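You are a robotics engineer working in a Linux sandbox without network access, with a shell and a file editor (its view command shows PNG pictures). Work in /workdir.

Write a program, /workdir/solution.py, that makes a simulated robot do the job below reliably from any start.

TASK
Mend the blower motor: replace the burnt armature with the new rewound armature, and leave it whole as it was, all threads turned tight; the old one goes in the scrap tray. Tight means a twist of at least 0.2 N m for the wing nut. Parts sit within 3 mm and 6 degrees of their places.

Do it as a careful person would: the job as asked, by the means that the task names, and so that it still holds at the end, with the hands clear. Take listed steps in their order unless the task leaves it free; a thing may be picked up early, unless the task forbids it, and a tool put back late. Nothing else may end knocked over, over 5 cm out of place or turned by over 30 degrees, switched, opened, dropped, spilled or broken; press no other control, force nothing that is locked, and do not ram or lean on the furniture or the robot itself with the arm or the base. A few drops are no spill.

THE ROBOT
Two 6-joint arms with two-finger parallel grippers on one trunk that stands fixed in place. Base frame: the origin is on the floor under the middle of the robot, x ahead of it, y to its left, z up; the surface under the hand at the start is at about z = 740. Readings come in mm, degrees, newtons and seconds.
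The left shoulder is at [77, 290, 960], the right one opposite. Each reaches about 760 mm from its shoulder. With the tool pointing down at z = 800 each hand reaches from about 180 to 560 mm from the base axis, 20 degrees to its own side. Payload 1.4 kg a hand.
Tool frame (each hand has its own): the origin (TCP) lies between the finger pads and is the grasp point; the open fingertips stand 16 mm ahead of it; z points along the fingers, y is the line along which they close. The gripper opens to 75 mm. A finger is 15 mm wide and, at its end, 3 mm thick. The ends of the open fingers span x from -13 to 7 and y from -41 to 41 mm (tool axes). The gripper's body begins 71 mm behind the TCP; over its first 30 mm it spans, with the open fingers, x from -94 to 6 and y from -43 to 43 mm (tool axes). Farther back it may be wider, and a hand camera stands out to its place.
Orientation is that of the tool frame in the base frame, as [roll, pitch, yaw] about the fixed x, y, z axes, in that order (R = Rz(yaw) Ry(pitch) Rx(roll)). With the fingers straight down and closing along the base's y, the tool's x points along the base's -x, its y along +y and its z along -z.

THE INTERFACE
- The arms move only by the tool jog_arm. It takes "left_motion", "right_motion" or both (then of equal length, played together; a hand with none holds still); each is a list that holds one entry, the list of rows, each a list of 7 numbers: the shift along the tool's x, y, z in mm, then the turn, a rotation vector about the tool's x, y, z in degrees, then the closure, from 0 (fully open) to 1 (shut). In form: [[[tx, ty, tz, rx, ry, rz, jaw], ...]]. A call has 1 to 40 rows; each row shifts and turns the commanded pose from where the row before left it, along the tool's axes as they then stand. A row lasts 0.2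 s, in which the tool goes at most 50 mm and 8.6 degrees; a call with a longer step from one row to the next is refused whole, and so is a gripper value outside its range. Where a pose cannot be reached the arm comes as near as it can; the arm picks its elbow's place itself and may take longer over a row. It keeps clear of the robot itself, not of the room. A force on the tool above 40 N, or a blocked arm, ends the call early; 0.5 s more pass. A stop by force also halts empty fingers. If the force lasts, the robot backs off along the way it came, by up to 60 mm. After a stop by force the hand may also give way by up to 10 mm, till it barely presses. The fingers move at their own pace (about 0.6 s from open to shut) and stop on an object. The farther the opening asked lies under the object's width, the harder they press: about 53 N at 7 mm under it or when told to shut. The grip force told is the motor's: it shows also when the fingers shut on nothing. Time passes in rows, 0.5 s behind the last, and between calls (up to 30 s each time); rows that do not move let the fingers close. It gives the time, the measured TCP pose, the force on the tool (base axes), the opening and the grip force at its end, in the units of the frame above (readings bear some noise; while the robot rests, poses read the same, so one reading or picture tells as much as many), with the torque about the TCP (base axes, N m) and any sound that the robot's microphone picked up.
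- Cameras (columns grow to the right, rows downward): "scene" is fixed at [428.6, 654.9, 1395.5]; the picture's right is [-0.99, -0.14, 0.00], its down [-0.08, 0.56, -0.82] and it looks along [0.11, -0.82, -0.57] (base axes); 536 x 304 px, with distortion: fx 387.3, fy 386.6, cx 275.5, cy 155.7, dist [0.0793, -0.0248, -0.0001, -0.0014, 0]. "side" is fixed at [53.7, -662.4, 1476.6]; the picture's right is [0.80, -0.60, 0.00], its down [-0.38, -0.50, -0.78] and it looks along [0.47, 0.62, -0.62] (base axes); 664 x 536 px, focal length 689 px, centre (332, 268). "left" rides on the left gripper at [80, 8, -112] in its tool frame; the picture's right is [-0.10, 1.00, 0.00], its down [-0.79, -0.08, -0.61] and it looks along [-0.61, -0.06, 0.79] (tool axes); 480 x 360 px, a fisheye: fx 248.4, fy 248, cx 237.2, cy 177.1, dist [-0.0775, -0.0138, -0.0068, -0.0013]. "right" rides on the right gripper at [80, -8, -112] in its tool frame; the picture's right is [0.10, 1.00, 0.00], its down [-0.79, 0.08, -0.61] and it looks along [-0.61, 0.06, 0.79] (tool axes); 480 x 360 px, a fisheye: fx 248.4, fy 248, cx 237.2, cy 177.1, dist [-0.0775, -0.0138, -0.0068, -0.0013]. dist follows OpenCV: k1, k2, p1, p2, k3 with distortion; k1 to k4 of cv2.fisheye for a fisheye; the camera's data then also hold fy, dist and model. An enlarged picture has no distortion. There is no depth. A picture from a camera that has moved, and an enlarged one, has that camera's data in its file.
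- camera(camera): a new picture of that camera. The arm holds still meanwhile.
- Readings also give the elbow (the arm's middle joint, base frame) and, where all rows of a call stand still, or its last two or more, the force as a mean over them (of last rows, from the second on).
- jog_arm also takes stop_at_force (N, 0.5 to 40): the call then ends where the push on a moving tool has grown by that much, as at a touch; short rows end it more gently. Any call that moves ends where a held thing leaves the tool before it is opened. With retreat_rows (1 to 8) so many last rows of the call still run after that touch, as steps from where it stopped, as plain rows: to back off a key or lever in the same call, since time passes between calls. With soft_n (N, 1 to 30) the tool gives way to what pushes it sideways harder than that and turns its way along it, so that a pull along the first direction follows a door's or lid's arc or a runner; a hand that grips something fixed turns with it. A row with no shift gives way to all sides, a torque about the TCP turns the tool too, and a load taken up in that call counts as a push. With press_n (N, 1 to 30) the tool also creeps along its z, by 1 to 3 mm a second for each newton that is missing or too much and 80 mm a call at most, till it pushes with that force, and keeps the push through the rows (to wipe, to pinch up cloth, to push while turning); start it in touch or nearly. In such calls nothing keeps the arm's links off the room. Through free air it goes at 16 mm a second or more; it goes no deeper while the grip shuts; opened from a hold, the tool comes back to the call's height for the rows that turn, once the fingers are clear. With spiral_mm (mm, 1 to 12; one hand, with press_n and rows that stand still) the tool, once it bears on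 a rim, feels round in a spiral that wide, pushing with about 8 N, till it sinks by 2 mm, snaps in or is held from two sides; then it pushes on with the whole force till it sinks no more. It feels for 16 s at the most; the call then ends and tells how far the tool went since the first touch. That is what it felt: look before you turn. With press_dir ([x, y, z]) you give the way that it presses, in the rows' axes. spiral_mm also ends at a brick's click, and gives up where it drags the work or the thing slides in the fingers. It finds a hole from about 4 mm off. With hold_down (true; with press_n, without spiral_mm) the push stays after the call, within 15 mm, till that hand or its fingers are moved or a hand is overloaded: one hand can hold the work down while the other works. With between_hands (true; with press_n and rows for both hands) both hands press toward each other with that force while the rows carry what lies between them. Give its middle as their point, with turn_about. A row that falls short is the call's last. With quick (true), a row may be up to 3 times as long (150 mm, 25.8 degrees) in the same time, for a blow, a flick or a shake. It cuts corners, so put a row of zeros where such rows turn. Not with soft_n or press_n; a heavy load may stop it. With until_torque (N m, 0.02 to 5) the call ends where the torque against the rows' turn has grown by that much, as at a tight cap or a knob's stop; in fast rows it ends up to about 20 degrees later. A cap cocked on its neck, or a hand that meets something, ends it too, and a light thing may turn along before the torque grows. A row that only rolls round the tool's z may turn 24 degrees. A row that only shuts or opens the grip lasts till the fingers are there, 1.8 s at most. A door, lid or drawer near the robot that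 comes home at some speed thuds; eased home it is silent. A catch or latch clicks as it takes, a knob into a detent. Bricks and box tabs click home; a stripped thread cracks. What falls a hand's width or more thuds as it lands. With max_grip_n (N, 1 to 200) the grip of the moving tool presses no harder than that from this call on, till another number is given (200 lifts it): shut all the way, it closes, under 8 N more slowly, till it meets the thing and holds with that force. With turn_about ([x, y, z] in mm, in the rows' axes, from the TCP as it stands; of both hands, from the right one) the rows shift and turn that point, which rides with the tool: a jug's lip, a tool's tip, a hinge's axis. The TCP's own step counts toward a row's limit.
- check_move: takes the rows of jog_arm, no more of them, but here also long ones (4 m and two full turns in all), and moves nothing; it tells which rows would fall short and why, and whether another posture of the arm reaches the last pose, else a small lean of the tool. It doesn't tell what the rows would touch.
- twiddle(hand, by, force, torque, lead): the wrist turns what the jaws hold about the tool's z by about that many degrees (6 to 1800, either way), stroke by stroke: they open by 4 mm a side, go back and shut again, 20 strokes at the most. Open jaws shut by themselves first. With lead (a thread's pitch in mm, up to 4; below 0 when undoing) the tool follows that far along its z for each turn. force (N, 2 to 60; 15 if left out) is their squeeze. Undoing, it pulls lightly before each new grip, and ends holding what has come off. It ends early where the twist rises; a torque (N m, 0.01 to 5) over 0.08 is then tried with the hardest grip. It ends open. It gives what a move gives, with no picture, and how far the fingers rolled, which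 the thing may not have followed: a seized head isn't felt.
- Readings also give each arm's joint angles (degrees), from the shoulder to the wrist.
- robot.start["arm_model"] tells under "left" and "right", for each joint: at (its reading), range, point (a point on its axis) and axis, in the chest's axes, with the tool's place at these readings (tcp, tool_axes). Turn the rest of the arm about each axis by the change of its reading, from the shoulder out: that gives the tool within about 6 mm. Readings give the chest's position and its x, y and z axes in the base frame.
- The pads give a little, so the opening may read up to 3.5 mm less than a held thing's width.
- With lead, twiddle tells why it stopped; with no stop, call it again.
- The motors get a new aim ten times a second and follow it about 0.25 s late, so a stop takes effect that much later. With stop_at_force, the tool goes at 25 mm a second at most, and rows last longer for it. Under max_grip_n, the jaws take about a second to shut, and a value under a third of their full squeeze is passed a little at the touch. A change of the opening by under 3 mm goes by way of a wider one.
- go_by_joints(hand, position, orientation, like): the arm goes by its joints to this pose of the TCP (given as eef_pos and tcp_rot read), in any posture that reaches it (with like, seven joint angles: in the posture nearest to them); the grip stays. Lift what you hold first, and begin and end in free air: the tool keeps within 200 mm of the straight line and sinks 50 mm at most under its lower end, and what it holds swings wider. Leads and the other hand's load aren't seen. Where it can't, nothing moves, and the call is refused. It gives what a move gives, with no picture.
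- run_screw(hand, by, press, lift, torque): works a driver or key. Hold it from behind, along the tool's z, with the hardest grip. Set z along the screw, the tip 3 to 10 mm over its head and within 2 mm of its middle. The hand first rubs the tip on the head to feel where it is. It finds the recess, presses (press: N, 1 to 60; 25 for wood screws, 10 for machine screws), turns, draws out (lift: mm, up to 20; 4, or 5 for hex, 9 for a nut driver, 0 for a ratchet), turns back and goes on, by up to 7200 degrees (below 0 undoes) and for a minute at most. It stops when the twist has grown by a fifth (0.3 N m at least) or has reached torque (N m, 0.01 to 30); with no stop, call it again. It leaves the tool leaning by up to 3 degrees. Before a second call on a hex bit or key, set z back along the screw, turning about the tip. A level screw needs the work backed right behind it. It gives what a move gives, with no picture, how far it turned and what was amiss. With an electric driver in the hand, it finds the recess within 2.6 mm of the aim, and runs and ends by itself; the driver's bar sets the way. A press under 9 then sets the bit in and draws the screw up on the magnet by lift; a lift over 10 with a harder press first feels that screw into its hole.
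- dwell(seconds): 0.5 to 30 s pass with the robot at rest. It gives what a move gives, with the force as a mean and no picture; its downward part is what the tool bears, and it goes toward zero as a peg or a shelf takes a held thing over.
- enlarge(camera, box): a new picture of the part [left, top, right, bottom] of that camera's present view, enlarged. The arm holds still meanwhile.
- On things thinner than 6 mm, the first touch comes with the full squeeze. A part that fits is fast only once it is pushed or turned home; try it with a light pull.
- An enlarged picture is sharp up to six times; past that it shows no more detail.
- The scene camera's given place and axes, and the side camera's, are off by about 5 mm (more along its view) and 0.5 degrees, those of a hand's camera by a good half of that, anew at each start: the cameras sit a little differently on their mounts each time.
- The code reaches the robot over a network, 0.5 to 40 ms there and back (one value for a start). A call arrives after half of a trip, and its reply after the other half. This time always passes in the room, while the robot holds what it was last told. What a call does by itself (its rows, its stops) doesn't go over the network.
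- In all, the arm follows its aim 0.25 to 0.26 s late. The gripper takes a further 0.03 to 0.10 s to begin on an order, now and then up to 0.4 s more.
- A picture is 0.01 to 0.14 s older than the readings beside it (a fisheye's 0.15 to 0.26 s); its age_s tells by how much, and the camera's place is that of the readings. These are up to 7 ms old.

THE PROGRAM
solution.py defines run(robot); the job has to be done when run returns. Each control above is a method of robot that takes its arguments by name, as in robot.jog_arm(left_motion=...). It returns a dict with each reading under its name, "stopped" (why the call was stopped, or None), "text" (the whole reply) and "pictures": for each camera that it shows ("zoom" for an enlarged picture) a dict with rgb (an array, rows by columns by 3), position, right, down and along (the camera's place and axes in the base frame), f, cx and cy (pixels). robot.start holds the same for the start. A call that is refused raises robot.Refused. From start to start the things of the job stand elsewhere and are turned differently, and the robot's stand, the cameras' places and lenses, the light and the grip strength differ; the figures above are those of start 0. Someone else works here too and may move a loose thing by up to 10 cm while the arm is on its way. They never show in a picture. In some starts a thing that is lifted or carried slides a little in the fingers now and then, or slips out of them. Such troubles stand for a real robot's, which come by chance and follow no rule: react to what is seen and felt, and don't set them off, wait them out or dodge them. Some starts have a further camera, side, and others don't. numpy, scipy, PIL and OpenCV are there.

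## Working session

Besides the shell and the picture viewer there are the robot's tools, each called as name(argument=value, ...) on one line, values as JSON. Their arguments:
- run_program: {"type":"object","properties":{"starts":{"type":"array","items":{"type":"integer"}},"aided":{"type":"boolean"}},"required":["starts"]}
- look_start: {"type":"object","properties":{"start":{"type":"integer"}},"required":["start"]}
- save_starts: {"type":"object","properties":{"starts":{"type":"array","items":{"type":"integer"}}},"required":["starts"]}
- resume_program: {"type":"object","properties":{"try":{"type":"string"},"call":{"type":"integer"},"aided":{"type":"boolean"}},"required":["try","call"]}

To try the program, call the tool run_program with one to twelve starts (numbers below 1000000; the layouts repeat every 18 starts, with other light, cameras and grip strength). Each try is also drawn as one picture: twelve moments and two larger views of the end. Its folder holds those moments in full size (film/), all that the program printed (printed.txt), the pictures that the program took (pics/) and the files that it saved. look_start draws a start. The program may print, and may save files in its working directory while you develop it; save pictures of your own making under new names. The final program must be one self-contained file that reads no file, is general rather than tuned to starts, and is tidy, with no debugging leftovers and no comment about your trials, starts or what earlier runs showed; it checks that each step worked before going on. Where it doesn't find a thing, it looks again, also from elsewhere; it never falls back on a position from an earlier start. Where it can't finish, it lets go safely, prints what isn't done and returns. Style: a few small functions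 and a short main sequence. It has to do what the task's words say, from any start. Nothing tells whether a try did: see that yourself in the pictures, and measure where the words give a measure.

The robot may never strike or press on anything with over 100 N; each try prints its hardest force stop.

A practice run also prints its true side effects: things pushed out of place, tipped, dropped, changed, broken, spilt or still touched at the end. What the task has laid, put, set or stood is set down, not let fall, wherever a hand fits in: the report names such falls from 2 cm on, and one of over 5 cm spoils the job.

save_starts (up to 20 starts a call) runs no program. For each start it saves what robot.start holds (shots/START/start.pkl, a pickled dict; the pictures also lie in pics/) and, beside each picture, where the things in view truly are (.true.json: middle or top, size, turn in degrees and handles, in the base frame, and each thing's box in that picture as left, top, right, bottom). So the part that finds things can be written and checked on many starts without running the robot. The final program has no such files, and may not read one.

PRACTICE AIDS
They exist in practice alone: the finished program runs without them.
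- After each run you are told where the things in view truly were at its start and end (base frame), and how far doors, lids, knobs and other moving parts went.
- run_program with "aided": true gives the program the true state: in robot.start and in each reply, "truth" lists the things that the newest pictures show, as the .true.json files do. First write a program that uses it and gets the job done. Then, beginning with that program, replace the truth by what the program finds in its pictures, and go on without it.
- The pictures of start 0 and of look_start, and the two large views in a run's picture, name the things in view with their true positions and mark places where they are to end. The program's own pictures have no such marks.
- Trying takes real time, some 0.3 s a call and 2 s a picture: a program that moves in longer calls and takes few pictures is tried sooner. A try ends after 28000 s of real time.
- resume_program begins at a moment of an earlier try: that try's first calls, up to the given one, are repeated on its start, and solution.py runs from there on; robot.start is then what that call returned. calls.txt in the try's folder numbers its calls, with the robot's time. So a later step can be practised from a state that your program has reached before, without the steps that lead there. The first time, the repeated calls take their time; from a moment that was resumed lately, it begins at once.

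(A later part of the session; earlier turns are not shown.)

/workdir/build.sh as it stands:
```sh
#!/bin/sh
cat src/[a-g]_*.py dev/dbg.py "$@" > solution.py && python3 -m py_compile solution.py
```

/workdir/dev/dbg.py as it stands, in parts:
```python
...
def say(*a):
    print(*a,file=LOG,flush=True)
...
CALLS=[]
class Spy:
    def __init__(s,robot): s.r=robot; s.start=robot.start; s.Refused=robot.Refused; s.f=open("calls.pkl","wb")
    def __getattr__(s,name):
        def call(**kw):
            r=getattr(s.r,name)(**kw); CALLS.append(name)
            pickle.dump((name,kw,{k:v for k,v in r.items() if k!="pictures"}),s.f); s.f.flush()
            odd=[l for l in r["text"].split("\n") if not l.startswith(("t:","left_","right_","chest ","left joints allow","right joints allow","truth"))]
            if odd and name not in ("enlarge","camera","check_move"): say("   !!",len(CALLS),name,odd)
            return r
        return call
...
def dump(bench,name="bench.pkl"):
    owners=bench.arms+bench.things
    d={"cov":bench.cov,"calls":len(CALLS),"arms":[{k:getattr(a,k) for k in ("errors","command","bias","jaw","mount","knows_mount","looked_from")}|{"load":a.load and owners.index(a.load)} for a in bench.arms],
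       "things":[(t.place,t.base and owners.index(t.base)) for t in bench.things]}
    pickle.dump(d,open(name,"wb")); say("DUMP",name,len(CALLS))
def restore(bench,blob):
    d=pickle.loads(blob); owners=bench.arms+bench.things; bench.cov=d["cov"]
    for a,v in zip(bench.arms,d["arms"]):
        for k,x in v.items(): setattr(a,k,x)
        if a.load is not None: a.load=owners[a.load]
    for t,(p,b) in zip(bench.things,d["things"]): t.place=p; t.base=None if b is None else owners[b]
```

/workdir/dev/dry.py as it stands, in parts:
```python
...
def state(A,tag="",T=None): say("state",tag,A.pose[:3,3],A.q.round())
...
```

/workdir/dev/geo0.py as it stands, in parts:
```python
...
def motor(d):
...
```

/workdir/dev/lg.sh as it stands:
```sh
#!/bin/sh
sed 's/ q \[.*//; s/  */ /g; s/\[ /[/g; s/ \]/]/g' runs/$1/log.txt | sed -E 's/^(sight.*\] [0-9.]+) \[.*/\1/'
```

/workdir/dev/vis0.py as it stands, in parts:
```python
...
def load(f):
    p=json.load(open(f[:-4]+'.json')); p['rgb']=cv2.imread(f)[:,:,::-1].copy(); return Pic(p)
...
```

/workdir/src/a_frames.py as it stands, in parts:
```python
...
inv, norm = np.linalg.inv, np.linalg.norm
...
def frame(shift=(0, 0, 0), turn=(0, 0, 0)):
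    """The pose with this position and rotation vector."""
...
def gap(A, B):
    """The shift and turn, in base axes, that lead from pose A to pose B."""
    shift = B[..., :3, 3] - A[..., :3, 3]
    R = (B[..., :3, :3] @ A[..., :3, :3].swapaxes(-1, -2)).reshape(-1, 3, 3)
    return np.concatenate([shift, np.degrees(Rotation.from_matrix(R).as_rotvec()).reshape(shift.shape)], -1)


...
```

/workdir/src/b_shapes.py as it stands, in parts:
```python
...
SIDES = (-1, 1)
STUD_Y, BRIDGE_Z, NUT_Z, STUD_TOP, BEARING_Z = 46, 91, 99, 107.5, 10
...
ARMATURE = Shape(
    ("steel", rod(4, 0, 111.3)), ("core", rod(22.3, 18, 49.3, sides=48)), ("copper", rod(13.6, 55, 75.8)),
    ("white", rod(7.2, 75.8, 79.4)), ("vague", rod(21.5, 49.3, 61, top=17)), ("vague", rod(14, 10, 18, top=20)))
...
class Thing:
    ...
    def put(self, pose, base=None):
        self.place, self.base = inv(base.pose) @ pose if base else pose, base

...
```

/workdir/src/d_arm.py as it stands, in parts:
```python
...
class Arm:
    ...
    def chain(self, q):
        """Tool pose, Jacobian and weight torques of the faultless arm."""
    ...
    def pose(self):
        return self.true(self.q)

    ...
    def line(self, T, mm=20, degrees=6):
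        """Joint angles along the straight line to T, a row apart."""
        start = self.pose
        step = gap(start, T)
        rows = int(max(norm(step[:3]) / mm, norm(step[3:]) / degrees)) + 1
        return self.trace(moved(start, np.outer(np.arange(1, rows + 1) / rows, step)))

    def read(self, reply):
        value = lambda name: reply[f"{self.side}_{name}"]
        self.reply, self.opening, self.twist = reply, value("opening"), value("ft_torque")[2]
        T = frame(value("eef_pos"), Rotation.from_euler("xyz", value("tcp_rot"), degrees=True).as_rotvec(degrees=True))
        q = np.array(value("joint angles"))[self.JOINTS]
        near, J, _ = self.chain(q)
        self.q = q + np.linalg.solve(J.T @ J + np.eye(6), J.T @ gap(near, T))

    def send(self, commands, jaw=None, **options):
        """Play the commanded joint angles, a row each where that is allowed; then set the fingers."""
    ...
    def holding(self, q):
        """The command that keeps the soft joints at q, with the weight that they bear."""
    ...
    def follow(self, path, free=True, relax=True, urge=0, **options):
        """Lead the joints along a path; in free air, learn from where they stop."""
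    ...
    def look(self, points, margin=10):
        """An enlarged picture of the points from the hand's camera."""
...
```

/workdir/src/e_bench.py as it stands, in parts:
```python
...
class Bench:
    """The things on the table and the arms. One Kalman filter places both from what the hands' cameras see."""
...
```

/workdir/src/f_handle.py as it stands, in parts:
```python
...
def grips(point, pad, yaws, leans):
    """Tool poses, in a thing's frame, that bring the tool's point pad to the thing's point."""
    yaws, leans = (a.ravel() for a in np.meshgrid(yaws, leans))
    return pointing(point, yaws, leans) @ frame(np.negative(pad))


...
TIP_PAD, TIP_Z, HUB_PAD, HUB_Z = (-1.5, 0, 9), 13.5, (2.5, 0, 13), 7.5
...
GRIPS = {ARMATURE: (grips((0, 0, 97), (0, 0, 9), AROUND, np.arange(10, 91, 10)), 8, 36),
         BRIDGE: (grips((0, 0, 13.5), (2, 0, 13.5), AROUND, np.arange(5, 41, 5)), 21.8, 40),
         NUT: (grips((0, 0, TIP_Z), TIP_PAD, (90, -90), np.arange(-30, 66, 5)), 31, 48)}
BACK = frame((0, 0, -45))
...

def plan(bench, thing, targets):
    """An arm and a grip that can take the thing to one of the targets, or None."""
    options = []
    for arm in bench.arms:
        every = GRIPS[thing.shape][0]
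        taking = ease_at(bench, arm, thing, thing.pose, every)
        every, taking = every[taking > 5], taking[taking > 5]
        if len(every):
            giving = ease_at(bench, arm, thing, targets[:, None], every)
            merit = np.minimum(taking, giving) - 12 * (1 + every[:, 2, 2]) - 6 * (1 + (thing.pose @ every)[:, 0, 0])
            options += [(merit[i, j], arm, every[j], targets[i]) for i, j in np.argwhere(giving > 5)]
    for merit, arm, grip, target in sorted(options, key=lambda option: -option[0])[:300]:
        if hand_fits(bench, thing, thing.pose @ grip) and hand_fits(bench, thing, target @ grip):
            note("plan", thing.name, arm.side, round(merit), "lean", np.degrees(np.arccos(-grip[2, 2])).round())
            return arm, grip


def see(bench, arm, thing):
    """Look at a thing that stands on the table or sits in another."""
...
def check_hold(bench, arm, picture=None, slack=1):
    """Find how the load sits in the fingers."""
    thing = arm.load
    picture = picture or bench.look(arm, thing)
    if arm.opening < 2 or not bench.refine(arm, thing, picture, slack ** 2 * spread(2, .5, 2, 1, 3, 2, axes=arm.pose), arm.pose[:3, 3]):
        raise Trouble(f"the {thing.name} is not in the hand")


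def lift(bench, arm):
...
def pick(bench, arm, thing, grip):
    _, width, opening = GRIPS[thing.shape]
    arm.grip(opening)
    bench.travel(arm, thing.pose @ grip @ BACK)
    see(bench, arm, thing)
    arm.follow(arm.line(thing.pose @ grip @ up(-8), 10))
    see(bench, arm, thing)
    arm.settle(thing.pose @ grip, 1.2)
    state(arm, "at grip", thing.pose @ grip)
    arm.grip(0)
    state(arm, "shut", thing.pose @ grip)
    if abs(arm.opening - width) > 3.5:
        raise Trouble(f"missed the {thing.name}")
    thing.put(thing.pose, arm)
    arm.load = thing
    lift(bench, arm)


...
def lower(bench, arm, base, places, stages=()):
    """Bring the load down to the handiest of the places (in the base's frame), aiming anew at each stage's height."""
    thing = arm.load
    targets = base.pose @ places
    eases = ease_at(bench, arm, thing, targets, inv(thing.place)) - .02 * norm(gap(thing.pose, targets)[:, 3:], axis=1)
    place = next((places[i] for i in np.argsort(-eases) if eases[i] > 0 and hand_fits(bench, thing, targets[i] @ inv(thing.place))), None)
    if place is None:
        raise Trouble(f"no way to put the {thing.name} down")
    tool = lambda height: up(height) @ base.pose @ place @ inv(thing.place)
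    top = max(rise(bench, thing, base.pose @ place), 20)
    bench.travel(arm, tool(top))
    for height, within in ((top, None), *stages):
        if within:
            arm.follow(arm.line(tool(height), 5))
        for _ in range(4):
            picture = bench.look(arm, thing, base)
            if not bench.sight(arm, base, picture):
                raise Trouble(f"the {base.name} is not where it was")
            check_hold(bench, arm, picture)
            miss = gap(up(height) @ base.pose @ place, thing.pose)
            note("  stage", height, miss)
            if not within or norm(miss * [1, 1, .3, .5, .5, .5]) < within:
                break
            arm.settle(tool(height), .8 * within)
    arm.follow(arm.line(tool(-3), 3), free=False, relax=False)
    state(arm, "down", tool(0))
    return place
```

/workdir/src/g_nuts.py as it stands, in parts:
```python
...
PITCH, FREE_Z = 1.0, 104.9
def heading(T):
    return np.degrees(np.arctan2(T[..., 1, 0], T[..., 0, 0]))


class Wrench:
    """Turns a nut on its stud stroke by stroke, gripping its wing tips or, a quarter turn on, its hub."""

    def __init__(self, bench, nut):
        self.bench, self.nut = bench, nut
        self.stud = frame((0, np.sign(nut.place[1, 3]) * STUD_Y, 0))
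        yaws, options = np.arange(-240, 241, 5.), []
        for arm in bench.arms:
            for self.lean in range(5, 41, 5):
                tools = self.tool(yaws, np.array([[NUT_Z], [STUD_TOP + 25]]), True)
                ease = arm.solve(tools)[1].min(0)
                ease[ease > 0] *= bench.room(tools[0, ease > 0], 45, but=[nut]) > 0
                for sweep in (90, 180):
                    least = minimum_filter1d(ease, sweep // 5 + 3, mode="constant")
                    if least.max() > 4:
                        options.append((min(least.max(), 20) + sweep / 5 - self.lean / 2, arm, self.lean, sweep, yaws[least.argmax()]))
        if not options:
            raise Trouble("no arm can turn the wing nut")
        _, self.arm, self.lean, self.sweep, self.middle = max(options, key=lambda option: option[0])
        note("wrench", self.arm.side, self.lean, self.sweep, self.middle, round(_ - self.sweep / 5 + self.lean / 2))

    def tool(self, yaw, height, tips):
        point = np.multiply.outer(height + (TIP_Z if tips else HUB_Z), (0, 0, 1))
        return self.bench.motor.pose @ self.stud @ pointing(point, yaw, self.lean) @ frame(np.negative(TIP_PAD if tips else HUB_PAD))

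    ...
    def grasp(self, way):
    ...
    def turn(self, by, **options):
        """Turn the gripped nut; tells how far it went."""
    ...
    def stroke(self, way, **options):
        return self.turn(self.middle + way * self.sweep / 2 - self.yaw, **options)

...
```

```bash
cd /workdir; python3 - <<'EOF'
s=open('src/g_nuts.py').read()
s=s.replace('''    def __init__(self, bench, nut):
        self.bench, self.nut = bench, nut
        self.stud = frame((0, np.sign(nut.place[1, 3]) * STUD_Y, 0))
''','''    def __init__(self, bench, nut):
        self.bench, self.nut = bench, nut
        self.stud = frame((0, SIDES[bench.nuts.index(nut)] * STUD_Y, 0))
''')
open('src/g_nuts.py','w').write(s)
s=open('src/f_handle.py').read()
s=s.replace('''def plan(bench, thing, targets):
    """An arm and a grip that can take the thing to one of the targets, or None."""
    options = []
    for arm in bench.arms:
        every = GRIPS[thing.shape][0]
''','''def plan(bench, thing, targets, arms=None, among=None):
    """An arm and a grip that can take the thing to one of the targets, or None."""
    options = []
    for arm in arms or bench.arms:
        every = GRIPS[thing.shape][0] if among is None else among
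''')
s=s.replace('''    arm.load = thing
    lift(bench, arm)''','''    arm.load, arm.weight = thing, 4 * (thing.shape is ARMATURE)
    lift(bench, arm)''')
s=s.replace('''    arm.follow(arm.line(tool(-3), 3), free=False, relax=False)
    state(arm, "down", tool(0))''','''    arm.follow(arm.line(tool(-3), 3), free=False, relax=False)
    state(arm, "down", tool(0))
    if arm.weight:
        arm.weight = 0
        arm.send([arm.holding(arm.q)] * 2)
        state(arm, "unloaded", tool(0))''')
open('src/f_handle.py','w').write(s)
EOF
cat > dev/x10.py <<'EOF'

def run(robot):
    robot=Spy(robot); bench=Bench(robot); restore(bench,BLOB); L,R=bench.arms
    for nut in bench.nuts:
        w=Wrench(bench,nut); arm=w.arm; yaw=w.middle+w.sweep/2
        among=grips((0,0,TIP_Z),TIP_PAD,(90,-90),[w.lean])
        arm,grip=plan(bench,nut,w.tool(yaw,FREE_Z,True)@inv(among),[arm],among)
        pick(bench,arm,nut,grip)
        place=inv(bench.motor.pose)@w.tool(yaw,FREE_Z,True)@inv(grip)
        lower(bench,arm,bench.motor,place[None],[(7,.7)])
        pic=bench.look(arm,nut,margin=25); check_hold(bench,arm,pic); say("nut at",gap(bench.motor.pose@place,nut.pose))
        nut.put(bench.motor.pose@place,bench.motor); arm.load=None; w.yaw,w.tips=yaw,True
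        for k in range(40):
            if k: w.grasp(-1)
            if w.height<NUT_Z+.9:
                end=w.middle-w.sweep/2
                while w.yaw>end+2:
                    went=w.turn(-4,step=2,relax=False)
                    lag=heading(arm.command@inv(arm.chain(arm.q)[0]))
                    say("   step",round(went,1),"lag",round(lag,2),"twist",arm.twist,"o",arm.opening,"z",round(w.height,2),"head",round(heading(nut.place)))
                    if arm.twist>.45: break
                if arm.twist>.45:
                    arm.send([arm.holding(arm.q)]); arm.grip(45); see(bench,arm,nut); break
            else:
                went=w.stroke(-1); state(arm,f"stroke {went:.0f}")
            arm.grip(45)
            if k%4==1: z=w.height; see(bench,arm,nut); say("counted",z)
        arm.follow(arm.line(arm.pose@BACK,10)); see(bench,arm,nut)
EOF
cat > dev/blob.sh <<'EOF'
#!/bin/sh
# blob.sh run name -> dev/blob.py
python3 -c "
import base64,sys
print('\nimport base64\nBLOB=base64.b64decode(%r)'%base64.b64encode(open('runs/$1/$2.pkl','rb').read()))" > dev/blob.py
grep "DUMP $2" runs/$1/log.txt
EOF
sh dev/blob.sh 021_start0 bridge3; ./build.sh dev/blob.py dev/x10.py
```

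```text
DUMP bridge3.pkl 384
```

resume_program(try="021_start0", call=384, aided=true)

```text
start 0: the program crashed; ended at 574 s after 0 calls; force stops 0; side effects: none; picture: runs/022_start0/film.png
truly, at the start (base frame, mm): rewound armature middle [634.0, 115.0, 796.0], turned 174.0 degrees; brush bridge middle [497.0, 70.0, 831.0], turned -90.0 degrees; wing nut middle [497.0, 116.0, 848.0], turned -90.0 degrees; wing nut middle [497.0, 24.0, 848.0], turned -90.0 degrees; burnt armature middle [497.0, 70.0, 806.0], turned -90.0 degrees; scrap top [515.0, -350.0, 744.0], turned -90.0 degrees
truly, at the end (base frame, mm): rewound armature middle [497.0, 70.0, 806.0], turned 176.0 degrees; brush bridge middle [497.0, 70.0, 831.0], turned -90.0 degrees; wing nut middle [344.0, 80.0, 749.0], turned -45.0 degrees; wing nut middle [386.0, 120.0, 749.0], turned -76.0 degrees; burnt armature middle [495.0, -105.0, 804.0], turned -141.0 degrees; scrap top [515.0, -350.0, 744.0], turned -90.0 degrees; scrap tray middle [515.0, -350.0, 755.0], turned -90.0 degrees; leaflet middle [850.0, 54.0, 873.0], turned -95.0 degrees
Traceback (most recent call last):
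  File "solution.py", line 895, in run
    robot=Spy(robot); bench=Bench(robot); restore(bench,BLOB); L,R=bench.arms
                            ~~~~~^^^^^^^
  File "solution.py", line 476, in __init__
    self.arms = [Arm(robot, "left"), Arm(robot, "right")]
                 ~~~^^^^^^^^^^^^^^^
  File "solution.py", line 330, in __init__
    self.lens = lens = start["pictures"][side]
                       ~~~~~~~~~~~~~~~~~^^^^^^
KeyError: 'left'
```

```bash
cd /workdir; cat >> dev/dbg.py <<'EOF'
def resumed(robot):
    now=robot.start; start=pickle.loads(START)
    for p in start["pictures"].values(): p["rgb"]=np.zeros(p["rgb"],np.uint8)
    robot=Spy(robot); robot.start=start; bench=Bench(robot); restore(bench,BLOB)
    r=robot.dwell(seconds=.5); CALLS.extend([0]*pickle.loads(BLOB)["calls"])
    for a in bench.arms: a.read(r)
    return bench
EOF
sed -i 's/^class Spy:/class Spy:/; s/    def __init__(s,robot): s.r=robot; s.start=robot.start; s.Refused=robot.Refused; s.f=open("calls.pkl","wb")/    def __init__(s,robot):\n        s.r=robot; s.start=robot.start; s.Refused=robot.Refused; s.f=open("calls.pkl","wb")\n        pickle.dump({**s.start,"pictures":{k:{**p,"rgb":np.shape(p["rgb"])} for k,p in s.start.get("pictures",{}).items()}},open("start0.pkl","wb"))/' dev/dbg.py
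sed -i 's/"command","bias","jaw","mount"/"command","bias","jaw","weight","mount"/' dev/dbg.py
cat > dev/blob.sh <<'EOF'
#!/bin/sh
# blob.sh run name [run that has the start] -> dev/blob.py
python3 -c "
import base64,sys,pickle,os,numpy as np
f='runs/${3:-$1}/start0.pkl'
if os.path.exists(f): s=open(f,'rb').read()
else:
    s=pickle.load(open('shots/%s/start.pkl'%'$1'.split('start')[1],'rb'))
    for p in s['pictures'].values(): p['rgb']=np.shape(p['rgb'])
    s=pickle.dumps(s)
print('\nimport base64\nBLOB=base64.b64decode(%r)\nSTART=base64.b64decode(%r)'%(base64.b64encode(open('runs/$1/$2.pkl','rb').read()),base64.b64encode(s)))" > dev/blob.py
grep "DUMP $2" runs/$1/log.txt
EOF
sed -i 's/robot=Spy(robot); bench=Bench(robot); restore(bench,BLOB); L,R/bench=resumed(robot); L,R/' dev/x10.py
sh dev/blob.sh 021_start0 bridge3; ./build.sh dev/blob.py dev/x10.py
```

```text
DUMP bridge3.pkl 384
```

resume_program(try="021_start0", call=384, aided=true)

```text
start 0: the program ran to its end; ended at 1215 s after 475 calls; force stops 0; side effects: none; picture: runs/023_start0/film.png
truly, at the start (base frame, mm): rewound armature middle [634.0, 115.0, 796.0], turned 174.0 degrees; brush bridge middle [497.0, 70.0, 831.0], turned -90.0 degrees; wing nut middle [497.0, 116.0, 848.0], turned -90.0 degrees; wing nut middle [497.0, 24.0, 848.0], turned -90.0 degrees; burnt armature middle [497.0, 70.0, 806.0], turned -90.0 degrees; scrap top [515.0, -350.0, 744.0], turned -90.0 degrees
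truly, at the end (base frame, mm): rewound armature middle [497.0, 70.0, 806.0], turned 176.0 degrees; brush bridge middle [496.0, 70.0, 831.0], turned -90.0 degrees; wing nut middle [497.0, 116.0, 848.0], turned -111.0 degrees; wing nut middle [497.0, 24.0, 848.0], turned -121.0 degrees; burnt armature middle [495.0, -105.0, 804.0], turned -141.0 degrees; scrap top [515.0, -350.0, 744.0], turned -90.0 degrees; scrap tray middle [515.0, -350.0, 755.0], turned -90.0 degrees; leaflet middle [850.0, 54.0, 873.0], turned -95.0 degrees
```

```bash
cd /workdir; sh dev/lg.sh 023_start0 | grep -v "^sight" | cut -c1-170 | head -190
```

```text
wrench left 25 90 -30.0 20
plan wing nut left 21 lean 25.0
travel left [364.09 114.95 801.92] level 802 spare 0.7 [24.67 26.31]
#391 583s at grip at [382.01 119.93 761.84] [-0.76 0.49 0.68 -0.07 -0.46 -0.09] F [-0.9, 0.3, 0.5] M [0.0, 0.01, 0.01] o 48.4 0.1
#392 584s shut at [382.33 120.34 761.94] [-0.44 0.91 0.78 -0.05 -0.46 -0.09] F [-0.9, -0.3, 0.6] M [0.01, -0.02, 0.03] o 30.6 52.8
#393 586s lifted at [383.32 119.66 777.18] [0.99 -0.68 0.24 0.02 -0.14 -0.01] F [0.8, -0.4, -0.3] M [-0.07, 0.02, 0.02] o 30.6 53.1
refine wing nut [0.29 0.44 0.61 2.52 0.14 0.24] 0.71 place [3.72 0.42 21.67 -114.19 -114.73 28.09]
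travel left [493.47 24.74 886.49] level 907 spare 2.0 [15.73 17.4]
refine wing nut [0.73 0.18 -0.47 -0.06 0.07 0.31] 0.81 place [3.28 0.45 22.41 -114.48 -114.38 28.18]
 stage 20 [0.47 0.25 -2.8 -0.03 -0.54 0.38]
refine wing nut [0.28 -0.04 -0.26 0.14 -0.23 0.01] 0.93 place [3.04 0.39 22.77 -114.66 -114.58 28.04]
 stage 7 [-1.35 0.58 -2.05 0.39 0.07 -0.05]
refine wing nut [0.15 0.01 -0.09 0. 0.1 0.19] 0.91 place [2.98 0.4 22.92 -114.82 -114.36 28.19]
 stage 7 [2.5 -1.29 0.63 -0.27 -0.32 0.31]
refine wing nut [-0.1 -0.03 0.14 -0. 0.14 0.18] 0.86 place [3.07 0.42 22.74 -114.94 -114.13 28.39]
 stage 7 [-2.1 1.34 -1.39 0.13 0.39 0.24]
refine wing nut [0.18 0.01 -0.11 0.08 0.06 -0.02] 0.86 place [2.97 0.43 22.91 -114.91 -114.18 28.52]
 stage 7 [1.04 -0.77 1.2 -0.15 -0.09 0.18]
#428 626s down at [493.81 25.71 865.83] [1.55 1.22 -1.43 0.17 -0.25 0.11] F [-1.9, 0.1, 2.7] M [0.15, 0.06, 0.08] o 30.6 52.8
refine wing nut [-1.54 -0.33 0.75 0.55 -0.74 -0.05] 0.9 place [3.73 0.57 21.6 -115.41 -114.97 28.12]
nut at [0.39 1.18 -0.54 0.73 -0.99 0.06]
#430 629s stroke -89 at [496.26 30.64 866.07] F [-1.1, 1.3, -1.1] M [-0.04, 0.22, 0.03] o 30.6 53.0
#434 635s grasp 16 False z 104.65 at [495.9 24.51 864.85] [-0.23 -0.11 -0.48 -0.06 0.08 -0.04] F [-2.5, 2.3, 0.8] M [-0.04, -0.05, -0.02] o 12.3 53.0
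#435 637s stroke -91 at [498.03 29.95 865.04] F [-1.8, 0.6, 0.1] M [0.05, 0.06, 0.04] o 12.3 52.9
refine wing nut [-0.23 -0.05 0.39 0.12 -0.03 0.35] 0.92 place [-0.23 -46.05 104.79 0.12 0.05 -74.36]
counted 104.40081064211027
#439 642s grasp 16 True z 104.79 at [494.59 24.17 868.39] [0.32 0. 2.22 -0.25 -0.03 0.05] F [-1.7, 2.1, -0.5] M [-0.03, 0.03, -0.04] o 30.6 53.2
#440 645s stroke -90 at [497.69 30.51 867.98] F [-2.4, 1.0, 0.4] M [-0.02, 0.04, 0.09] o 30.6 52.8
#445 652s grasp 15 False z 104.54 at [497.19 24.89 863.65] [1.06 0.19 -1.57 0.05 -0.16 -0.05] F [-1.6, 1.3, -0.3] M [-0.04, -0.01, -0.01] o 12.3 53.1
#446 654s stroke -90 at [498.45 28.46 863.8] F [0.3, -0.4, 0.5] M [0.05, -0.04, -0.05] o 12.3 52.8
#449 658s grasp 15 True z 104.29 at [494.25 24.07 867.65] [0. -0.16 1.99 -0.2 -0.17 0.04] F [-0.3, 1.1, 0.3] M [-0.03, 0.02, 0.0] o 30.6 53.4
#450 660s stroke -90 at [497.97 30.68 867.7] F [-0.5, -0.7, 0.5] M [0.0, -0.06, 0.02] o 30.6 52.8
#457 669s grasp 15 False z 104.04 at [497.1 25.2 864.56] [0.97 0.5 -0.16 -0. -0.08 -0.04] F [0.9, -0.4, 0.9] M [0.0, 0.04, 0.01] o 12.3 52.9
#458 671s stroke -90 at [497.94 28.33 864.83] F [2.0, -1.1, 2.3] M [-0.07, -0.06, -0.03] o 12.2 53.1
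refine wing nut [-0.22 -0.03 -0. 0.15 0.43 -0.22] 0.91 place [-0.22 -46.03 103.79 -0.16 0.47 -74.99]
counted 103.79272680260478
#462 676s grasp 15 True z 103.79 at [494.28 23.93 864.41] [0.05 -0.26 -0.75 -0.01 -0.27 -0.01] F [-2.0, 1.9, 0.2] M [-0.09, -0.08, -0.03] o 30.6 52.6
#463 679s stroke -90 at [497.7 31.04 864.45] F [-1.6, 1.2, 1.3] M [0.0, -0.01, 0.03] o 30.7 52.7
#470 688s grasp 15 False z 103.54 at [496.62 24.46 865.84] [0.51 -0.2 1.63 -0.13 -0.1 0.2] F [-1.0, -0.5, 0.6] M [-0.03, -0.01, 0.03] o 12.2 53.1
#471 690s stroke -90 at [498.31 28.92 865.53] F [-5.1, 2.5, -0.7] M [-0.04, -0.09, 0.03] o 12.2 52.7
#474 694s grasp 15 True z 103.29 at [494.22 24.24 864.98] [-0.01 0.06 0.32 -0.12 0.1 -0.07] F [0.0, 1.3, 0.1] M [-0.06, 0.03, -0.08] o 30.6 53.4
#475 696s stroke -90 at [497.72 31.12 864.78] F [-4.3, 1.1, -0.6] M [0.01, -0.03, 0.05] o 30.6 52.9
#479 702s grasp 15 False z 103.04 at [496.22 24.25 863.92] [0.12 -0.4 0.2 -0.04 0.06 -0.06] F [-3.9, 2.6, 0.6] M [-0.05, -0.05, 0.03] o 12.3 53.5
#480 704s stroke -90 at [498.2 29.5 864.09] F [-3.8, 2.7, 0.0] M [-0.01, -0.03, 0.02] o 12.3 54.0
refine wing nut [-0.23 0.02 0.02 0.44 0.1 0.34] 0.88 place [-0.23 -45.99 102.8 0.3 0.37 -74.33]
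counted 102.78860512514498
#484 710s grasp 16 True z 102.80 at [495.45 24.03 863.37] [1.22 -0.1 -0.81 0.11 -0.12 0.15] F [-1.0, 1.5, -0.3] M [0.0, 0.05, -0.03] o 30.6 52.5
#485 712s stroke -91 at [498.37 30.53 863.93] F [3.5, -1.4, 1.4] M [0.05, 0.07, -0.02] o 30.6 52.5
#488 717s grasp 15 False z 102.55 at [496.39 24.78 864.58] [0.3 0.13 1.34 -0.29 -0.13 0.14] F [-2.1, 1.2, 0.7] M [-0.01, -0.01, -0.03] o 12.2 53.8
#489 719s stroke -90 at [498.65 29.21 864.44] F [-4.3, 2.1, 0.1] M [0.03, -0.05, 0.05] o 12.2 53.2
#492 723s grasp 15 True z 102.30 at [494.66 24.55 865.24] [0.44 0.39 1.57 -0. -0.12 0.13] F [-1.6, 0.7, -0.4] M [-0.05, 0.02, -0.02] o 30.6 53.2
#493 725s stroke -90 at [497.78 30.99 865.05] F [-2.7, 1.6, 0.7] M [0.04, 0.01, 0.04] o 30.6 52.7
#497 731s grasp 15 False z 102.05 at [496.45 24.56 861.49] [0.36 -0.1 -1.24 0.24 -0.17 -0.07] F [0.4, 0.5, -0.3] M [-0.01, 0.04, -0.01] o 12.3 52.8
#498 733s stroke -90 at [498.36 29.42 861.65] F [0.2, -1.1, 1.4] M [0.01, -0.02, -0.01] o 12.3 52.7
refine wing nut [-0.22 -0.01 -0.02 0.04 0.21 0.16] 0.92 place [-0.22 -46.01 101.79 -0.11 0.2 -74.6]
counted 101.8032385286807
#502 738s grasp 15 True z 101.79 at [492.9 23.56 860.1] [-1.32 -0.58 -3.06 -0.12 0.11 -0.06] F [0.9, 0.3, 0.4] M [-0.03, 0.05, -0.02] o 30.7 52.9
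#503 740s stroke -90 at [497.46 32.22 860.39] F [0.6, 0.3, 0.9] M [-0.02, 0.07, -0.01] o 30.7 53.4
#507 746s grasp 15 False z 101.54 at [496.14 25. 860.67] [0.05 0.36 -1.55 -0.03 0. 0.16] F [1.8, -1.6, 1.4] M [-0.05, -0.01, 0.01] o 12.3 53.5
#508 748s stroke -90 at [498.3 29.24 860.59] F [-6.0, 2.8, 0.2] M [-0.03, -0.09, 0.02] o 12.3 53.4
#511 753s grasp 15 True z 101.29 at [494.75 25. 862.56] [0.54 0.82 -0.1 -0.19 0.01 -0.04] F [1.0, -0.9, 0.9] M [0.02, 0.03, 0.01] o 30.6 53.3
#512 755s stroke -90 at [497.34 31.05 862.24] F [-4.5, 2.2, -0.3] M [-0.07, -0.12, 0.08] o 30.6 52.6
#515 760s grasp 15 False z 101.04 at [496.24 24.69 862.38] [0.15 0.05 0.66 -0.01 -0.02 -0.22] F [-0.2, 0.7, -0.6] M [-0.05, -0.03, 0.03] o 12.3 53.4
#516 762s stroke -90 at [498.11 29.02 862.2] F [-4.1, 2.7, 0.9] M [-0.01, -0.01, 0.07] o 12.3 52.8
refine wing nut [-0.29 -0.04 -0.02 0.08 -0.07 0.26] 0.9 place [-0.29 -46.04 100.76 0.11 -0.01 -74.08]
counted 100.78790516304944
#521 768s grasp 16 True z 100.76 at [493.69 24.59 858.95] [-0.55 0.49 -3.19 0.14 0.22 0.04] F [0.8, -0.3, -0.9] M [-0.01, -0.02, -0.03] o 30.7 53.0
#522 771s stroke -91 at [497.71 32.83 858.85] F [-4.5, 2.7, 0.1] M [0.02, -0.07, 0.04] o 30.7 52.7
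#526 776s grasp 15 False z 100.51 at [495.11 24.79 861.1] [-0.98 0.14 -0.09 0.48 0.31 -0.23] F [-3.3, 2.3, 0.1] M [-0.02, -0.04, 0.0] o 12.3 53.4
#527 779s stroke -90 at [497.92 31.41 861.02] F [-6.4, 4.6, 0.7] M [-0.1, -0.1, 0.05] o 12.2 53.1
#530 784s grasp 16 True z 100.26 at [493.9 24.69 862.02] [-0.33 0.57 0.39 -0.07 0.03 0.15] F [-0.3, 0.4, -0.1] M [0.09, 0.06, 0.04] o 30.6 52.7
#531 786s stroke -91 at [497.11 31.63 862.19] F [-0.2, -0.4, 0.1] M [0.0, -0.14, 0.05] o 30.6 52.9
#534 791s grasp 15 False z 100.01 at [495.2 24.8 860.47] [-0.89 0.14 -0.22 0.31 -0.01 -0.07] F [-1.8, 1.7, 0.2] M [-0.01, -0.02, 0.02] o 12.3 53.6
#535 793s stroke -90 at [497.9 30.71 860.42] F [4.6, -1.5, 2.7] M [0.13, 0.03, -0.05] o 12.3 53.3
refine wing nut [-0.13 -0. 0.04 0.32 0.29 -0.32] 0.94 place [-0.13 -46. 99.8 0.08 0.46 -74.83]
counted 99.76146045243942
#539 798s grasp 15 True z 99.80 at [493.76 24.24 861.55] [-0.46 0.07 0.38 0.23 0.14 0.05] F [-2.9, 2.2, 0.4] M [-0.1, -0.05, -0.04] o 30.6 53.0
 step -3.7 lag -0.51 twist 0.05 o 30.6 z 99.79 head -79
 step -3.9 lag -0.36 twist 0.07 o 30.6 z 99.78 head -82
 step -3.5 lag -0.77 twist 0.08 o 30.6 z 99.77 head -86
 step -3.8 lag -0.47 twist 0.09 o 30.6 z 99.76 head -90
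 step -3.9 lag -0.32 twist -0.02 o 30.6 z 99.75 head -94
 step -3.8 lag -0.44 twist 0.08 o 30.6 z 99.74 head -97
 step -3.7 lag -0.56 twist 0.06 o 30.6 z 99.73 head -101
 step -3.9 lag -0.29 twist 0.07 o 30.6 z 99.72 head -105
 step -3.5 lag -0.65 twist 0.04 o 30.6 z 99.71 head -108
 step -3.8 lag -0.37 twist 0.08 o 30.6 z 99.69 head -112
 step -3.8 lag -0.35 twist 0.08 o 30.6 z 99.68 head -116
 step -3.5 lag -0.74 twist 0.06 o 30.6 z 99.67 head -120
 step -3.7 lag -0.46 twist 0.06 o 30.6 z 99.66 head -123
 step -3.6 lag -0.6 twist 0.08 o 30.6 z 99.65 head -127
 step -3.9 lag -0.27 twist 0.04 o 30.6 z 99.64 head -131
 step -3.8 lag -0.39 twist 0.06 o 30.6 z 99.63 head -135
 step -3.7 lag -0.46 twist 0.05 o 30.6 z 99.62 head -138
 step -3.8 lag -0.37 twist 0.05 o 30.6 z 99.61 head -142
 step -3.8 lag -0.39 twist 0.03 o 30.6 z 99.6 head -146
 step -4.1 lag -0.12 twist 0.01 o 30.6 z 99.59 head -150
 step -3.6 lag -0.58 twist 0.06 o 30.6 z 99.58 head -154
 step -3.7 lag -0.46 twist 0.07 o 30.6 z 99.57 head -157
 step -3.9 lag -0.28 twist 0.05 o 30.6 z 99.56 head -161
 step -4.0 lag -0.21 twist 0.04 o 30.6 z 99.55 head -165
#567 832s grasp 15 False z 99.55 at [495.28 24.76 859.06] [-0.81 0.08 -1.17 0.31 0.06 -0.11] F [-2.7, 2.4, -1.1] M [0.01, -0.04, 0.02] o 12.3 53.3
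 step -3.5 lag -0.55 twist 0.04 o 12.3 z 99.54 head -169
 step -3.5 lag -0.55 twist 0.06 o 12.3 z 99.53 head -172
 step -3.4 lag -0.59 twist 0.1 o 12.3 z 99.52 head -176
 step -3.5 lag -0.56 twist 0.05 o 12.3 z 99.51 head -179
 step -3.7 lag -0.33 twist 0.05 o 12.3 z 99.5 head 177
 step -3.6 lag -0.43 twist 0.09 o 12.3 z 99.49 head 174
 step -3.5 lag -0.51 twist 0.07 o 12.3 z 99.48 head 170
 step -3.7 lag -0.26 twist 0.06 o 12.3 z 99.47 head 166
 step -3.5 lag -0.46 twist 0.07 o 12.3 z 99.46 head 163
 step -3.6 lag -0.36 twist 0.08 o 12.3 z 99.45 head 159
 step -3.5 lag -0.48 twist 0.11 o 12.3 z 99.44 head 156
 step -3.6 lag -0.44 twist 0.09 o 12.3 z 99.43 head 152
 step -3.3 lag -0.74 twist 0.07 o 12.3 z 99.42 head 149
 step -3.5 lag -0.55 twist 0.05 o 12.3 z 99.41 head 145
 step -3.8 lag -0.17 twist 0.01 o 12.3 z 99.4 head 142
 step -3.4 lag -0.64 twist 0.06 o 12.3 z 99.39 head 138
 step -3.7 lag -0.29 twist 0.05 o 12.3 z 99.38 head 135
 step -3.5 lag -0.54 twist 0.09 o 12.3 z 99.37 head 131
 step -3.6 lag -0.43 twist 0.08 o 12.3 z 99.36 head 128
 step -3.6 lag -0.38 twist 0.03 o 12.3 z 99.35 head 124
 step -3.4 lag -0.58 twist 0.0 o 12.3 z 99.34 head 120
 step -3.5 lag -0.47 twist 0.06 o 12.3 z 99.33 head 117
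 step -3.6 lag -0.37 twist 0.03 o 12.3 z 99.32 head 113
 step -3.2 lag -0.84 twist 0.03 o 12.3 z 99.31 head 110
 step -3.2 lag -0.79 twist 0.07 o 12.3 z 99.3 head 107
#595 865s grasp 17 True z 99.30 at [495.06 24.82 861.78] [0.8 0.81 1.1 0.24 -0.14 -0.04] F [-0.1, 0.5, 0.5] M [0.06, 0.03, -0.01] o 30.6 53.3
 step -3.1 lag -1.01 twist 0.07 o 30.6 z 99.3 head 104
 step -3.0 lag -1.07 twist 0.11 o 30.6 z 99.29 head 101
 step -3.5 lag -0.54 twist 0.11 o 30.6 z 99.28 head 97
 step -3.2 lag -0.82 twist 0.14 o 30.6 z 99.27 head 94
 step -3.3 lag -0.73 twist 0.09 o 30.6 z 99.26 head 91
 step -2.8 lag -1.23 twist 0.19 o 30.6 z 99.25 head 88
 step -2.7 lag -1.32 twist 0.18 o 30.6 z 99.24 head 85
 step -2.5 lag -1.57 twist 0.2 o 30.6 z 99.24 head 83
 step -2.3 lag -1.7 twist 0.24 o 30.6 z 99.23 head 80
 step -2.7 lag -1.4 twist 0.2 o 30.6 z 99.22 head 78
 step -2.2 lag -1.88 twist 0.28 o 30.6 z 99.22 head 76
 step -2.3 lag -1.72 twist 0.29 o 30.6 z 99.21 head 73
 step -1.8 lag -2.26 twist 0.35 o 30.6 z 99.21 head 71
 step -1.6 lag -2.42 twist 0.36 o 30.6 z 99.2 head 70
 step -1.8 lag -2.29 twist 0.32 o 30.6 z 99.2 head 68
 step -1.7 lag -2.32 twist 0.42 o 30.6 z 99.19 head 66
 step -1.8 lag -2.24 twist 0.4 o 30.6 z 99.19 head 65
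 step -1.5 lag -2.51 twist 0.44 o 30.6 z 99.18 head 63
 step -1.5 lag -2.55 twist 0.44 o 30.6 z 99.18 head 62
 step -1.5 lag -2.58 twist 0.42 o 30.6 z 99.17 head 60
 step -1.2 lag -2.84 twist 0.45 o 30.6 z 99.17 head 59
 step -1.2 lag -2.87 twist 0.43 o 30.6 z 99.17 head 58
 step -1.1 lag -2.99 twist 0.52 o 30.6 z 99.16 head 57
refine wing nut [0.13 0.02 0.04 0.08 0.58 0.85] 0.92 place [0.13 -45.98 99.2 0.35 0.5 57.48]
refine wing nut [0.02 -0.1 -0.25 -0.09 -0.46 0.81] 0.87 place [0.15 -46.07 98.95 0.03 0.12 58.29]
wrench left 20 90 -20.0 20
plan wing nut left 21 lean 20.0
travel left [331.79 67.2 803.86] level 894 spare 0.3 [19. 30.72]
#630 907s at grip at [342.82 77.27 760.74] [-0.07 -0.67 -0.91 0.09 0.04 -0.39] F [-1.5, 0.1, 0.1] M [-0.02, -0.03, 0.0] o 47.5 0.0
#631 908s shut at [343.26 78.06 761.12] [0.37 0.13 -0.53 0.13 0.09 -0.31] F [-1.1, 1.0, 0.0] M [0.0, 0.0, -0.02] o 30.7 53.0
#632 910s lifted at [344.37 77.88 776.27] [1.11 -0.18 0.15 -0.02 -0.17 0.01] F [0.5, -0.4, 0.3] M [0.01, -0.01, 0.0] o 30.7 53.2
refine wing nut [1.08 0.61 0.38 -0.03 -0.43 1.09] 0.67 place [1.92 -0.21 21.15 -117.96 -114.94 20.02]
travel left [495.08 115.43 885.51] level 906 spare 2.0 [15.68 17.4]
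refine wing nut [0.56 0.11 -0.44 0.12 -0.12 0.18] 0.94 place [1.49 -0.29 21.75 -118.27 -114.9 19.97]
 stage 20 [1.59 -0.72 1.49 0.08 -0.94 0.18]
refine wing nut [0.2 0.12 -0.2 0.05 -0.04 0.15] 0.93 place [1.31 -0.23 22.02 -118.46 -114.8 19.98]
 stage 7 [1.11 -0.02 0.61 -0.05 -0.24 0.03]
refine wing nut [0.04 -0.03 -0.02 0.12 -0.02 -0.03] 0.94 place [1.27 -0.24 22.05 -118.5 -114.92 20.03]
 stage 7 [-0.91 0.7 0.68 0.23 0.12 0.17]
refine wing nut [0.05 0. -0.1 0.02 -0.06 0.11] 0.95 place [1.23 -0.25 22.16 -118.65 -114.85 19.98]
 stage 7 [-0.34 0.08 0.03 0.04 -0.03 0.14]
#654 936s down at [495.37 113.86 868.12] [1.1 -1.44 1.88 -0.16 -0.31 0.04] F [0.2, 0.5, 1.8] M [-0.05, 0.0, -0.02] o 30.7 52.9
refine wing nut [-0.4 -0.23 0.55 -0.09 0.68 0.19] 0.88 place [1.73 -0.22 21.47 -118.52 -114.4 20.85]
nut at [0.55 -1.73 2.38 -0.25 0.37 0.24]
#656 938s stroke -88 at [497.41 122.77 865.28] F [-1.1, -0.5, -0.6] M [0.19, -0.36, 0.01] o 30.6 53.3
#660 944s grasp 27 False z 104.65 at [497.87 115.56 865.17] [-0.29 -1.08 -0.07 -0.15 -0.19 -0.05] F [0.2, 0.8, -0.2] M [0.0, 0.08, -0.06] o 12.3 53.1
#661 946s stroke -92 at [498.89 119.7 864.8] F [-6.6, 1.5, 0.5] M [0.1, -0.18, 0.0] o 12.3 53.2
refine wing nut [-0.19 -0.1 0.14 0.11 0.05 -0.03] 0.93 place [-0.19 45.9 104.54 0.07 0.1 -65.07]
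counted 104.39990199174922
#665 952s grasp 25 True z 104.54 at [497.07 115.43 868.65] [1.11 -0.28 2.66 0.12 -0.3 0.16] F [-2.2, 1.2, -0.1] M [-0.22, -0.14, 0.01] o 30.6 52.8
#666 954s stroke -90 at [498.56 120.7 868.51] F [-1.9, 0.5, 0.8] M [0.01, -0.02, -0.01] o 30.6 52.9
#669 959s grasp 25 False z 104.29 at [498.98 116.5 865.76] [0.85 -0.2 0.9 -0.07 -0.25 0.11] F [-2.4, 0.3, 0.5] M [-0.02, -0.06, -0.02] o 12.2 52.2
#670 961s stroke -90 at [499.72 119.37 865.7] F [-4.6, 0.9, 0.6] M [-0.04, 0.0, 0.06] o 12.2 53.1
#673 966s grasp 25 True z 104.04 at [496.18 115.56 867.57] [0.22 -0.13 2.07 -0.2 -0. -0.03] F [-1.3, 0.4, -0.8] M [-0.07, 0.0, 0.01] o 30.6 52.5
#674 968s stroke -90 at [497.75 120.81 867.36] F [-1.7, 0.8, -0.1] M [0.0, 0.01, 0.07] o 30.6 52.4
#677 972s grasp 26 False z 103.79 at [497.9 116.4 864.33] [-0.24 -0.28 -0.03 -0.23 0.02 0.09] F [-1.3, -0.4, 0.2] M [-0.06, -0.04, 0.0] o 12.3 53.1
#678 974s stroke -90 at [498.93 119.66 864.44] F [-1.8, 1.3, -0.6] M [-0.07, -0.06, 0.07] o 12.3 52.8
refine wing nut [-0.11 -0.12 -0.05 0.26 -0.14 0.43] 0.91 place [-0.11 45.88 103.49 0.31 0.02 -64.46]
counted 103.5367216498442
#682 979s grasp 26 True z 103.49 at [495.85 115.23 865.17] [-0.12 -0.44 0.22 -0.23 -0.05 0.09] F [-1.1, 0.2, -0.2] M [0.01, 0.03, -0.02] o 30.6 53.0
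#683 982s stroke -91 at [497.68 121.54 864.99] F [-0.6, 2.1, -0.2] M [0.02, -0.03, 0.0] o 30.6 53.1
#686 986s grasp 25 False z 103.23 at [498.27 116.37 865.12] [0.15 -0.33 1.3 -0.01 -0.01 0.22] F [-1.6, 0.3, 0.6] M [-0.06, 0.0, -0.03] o 12.2 53.1
```

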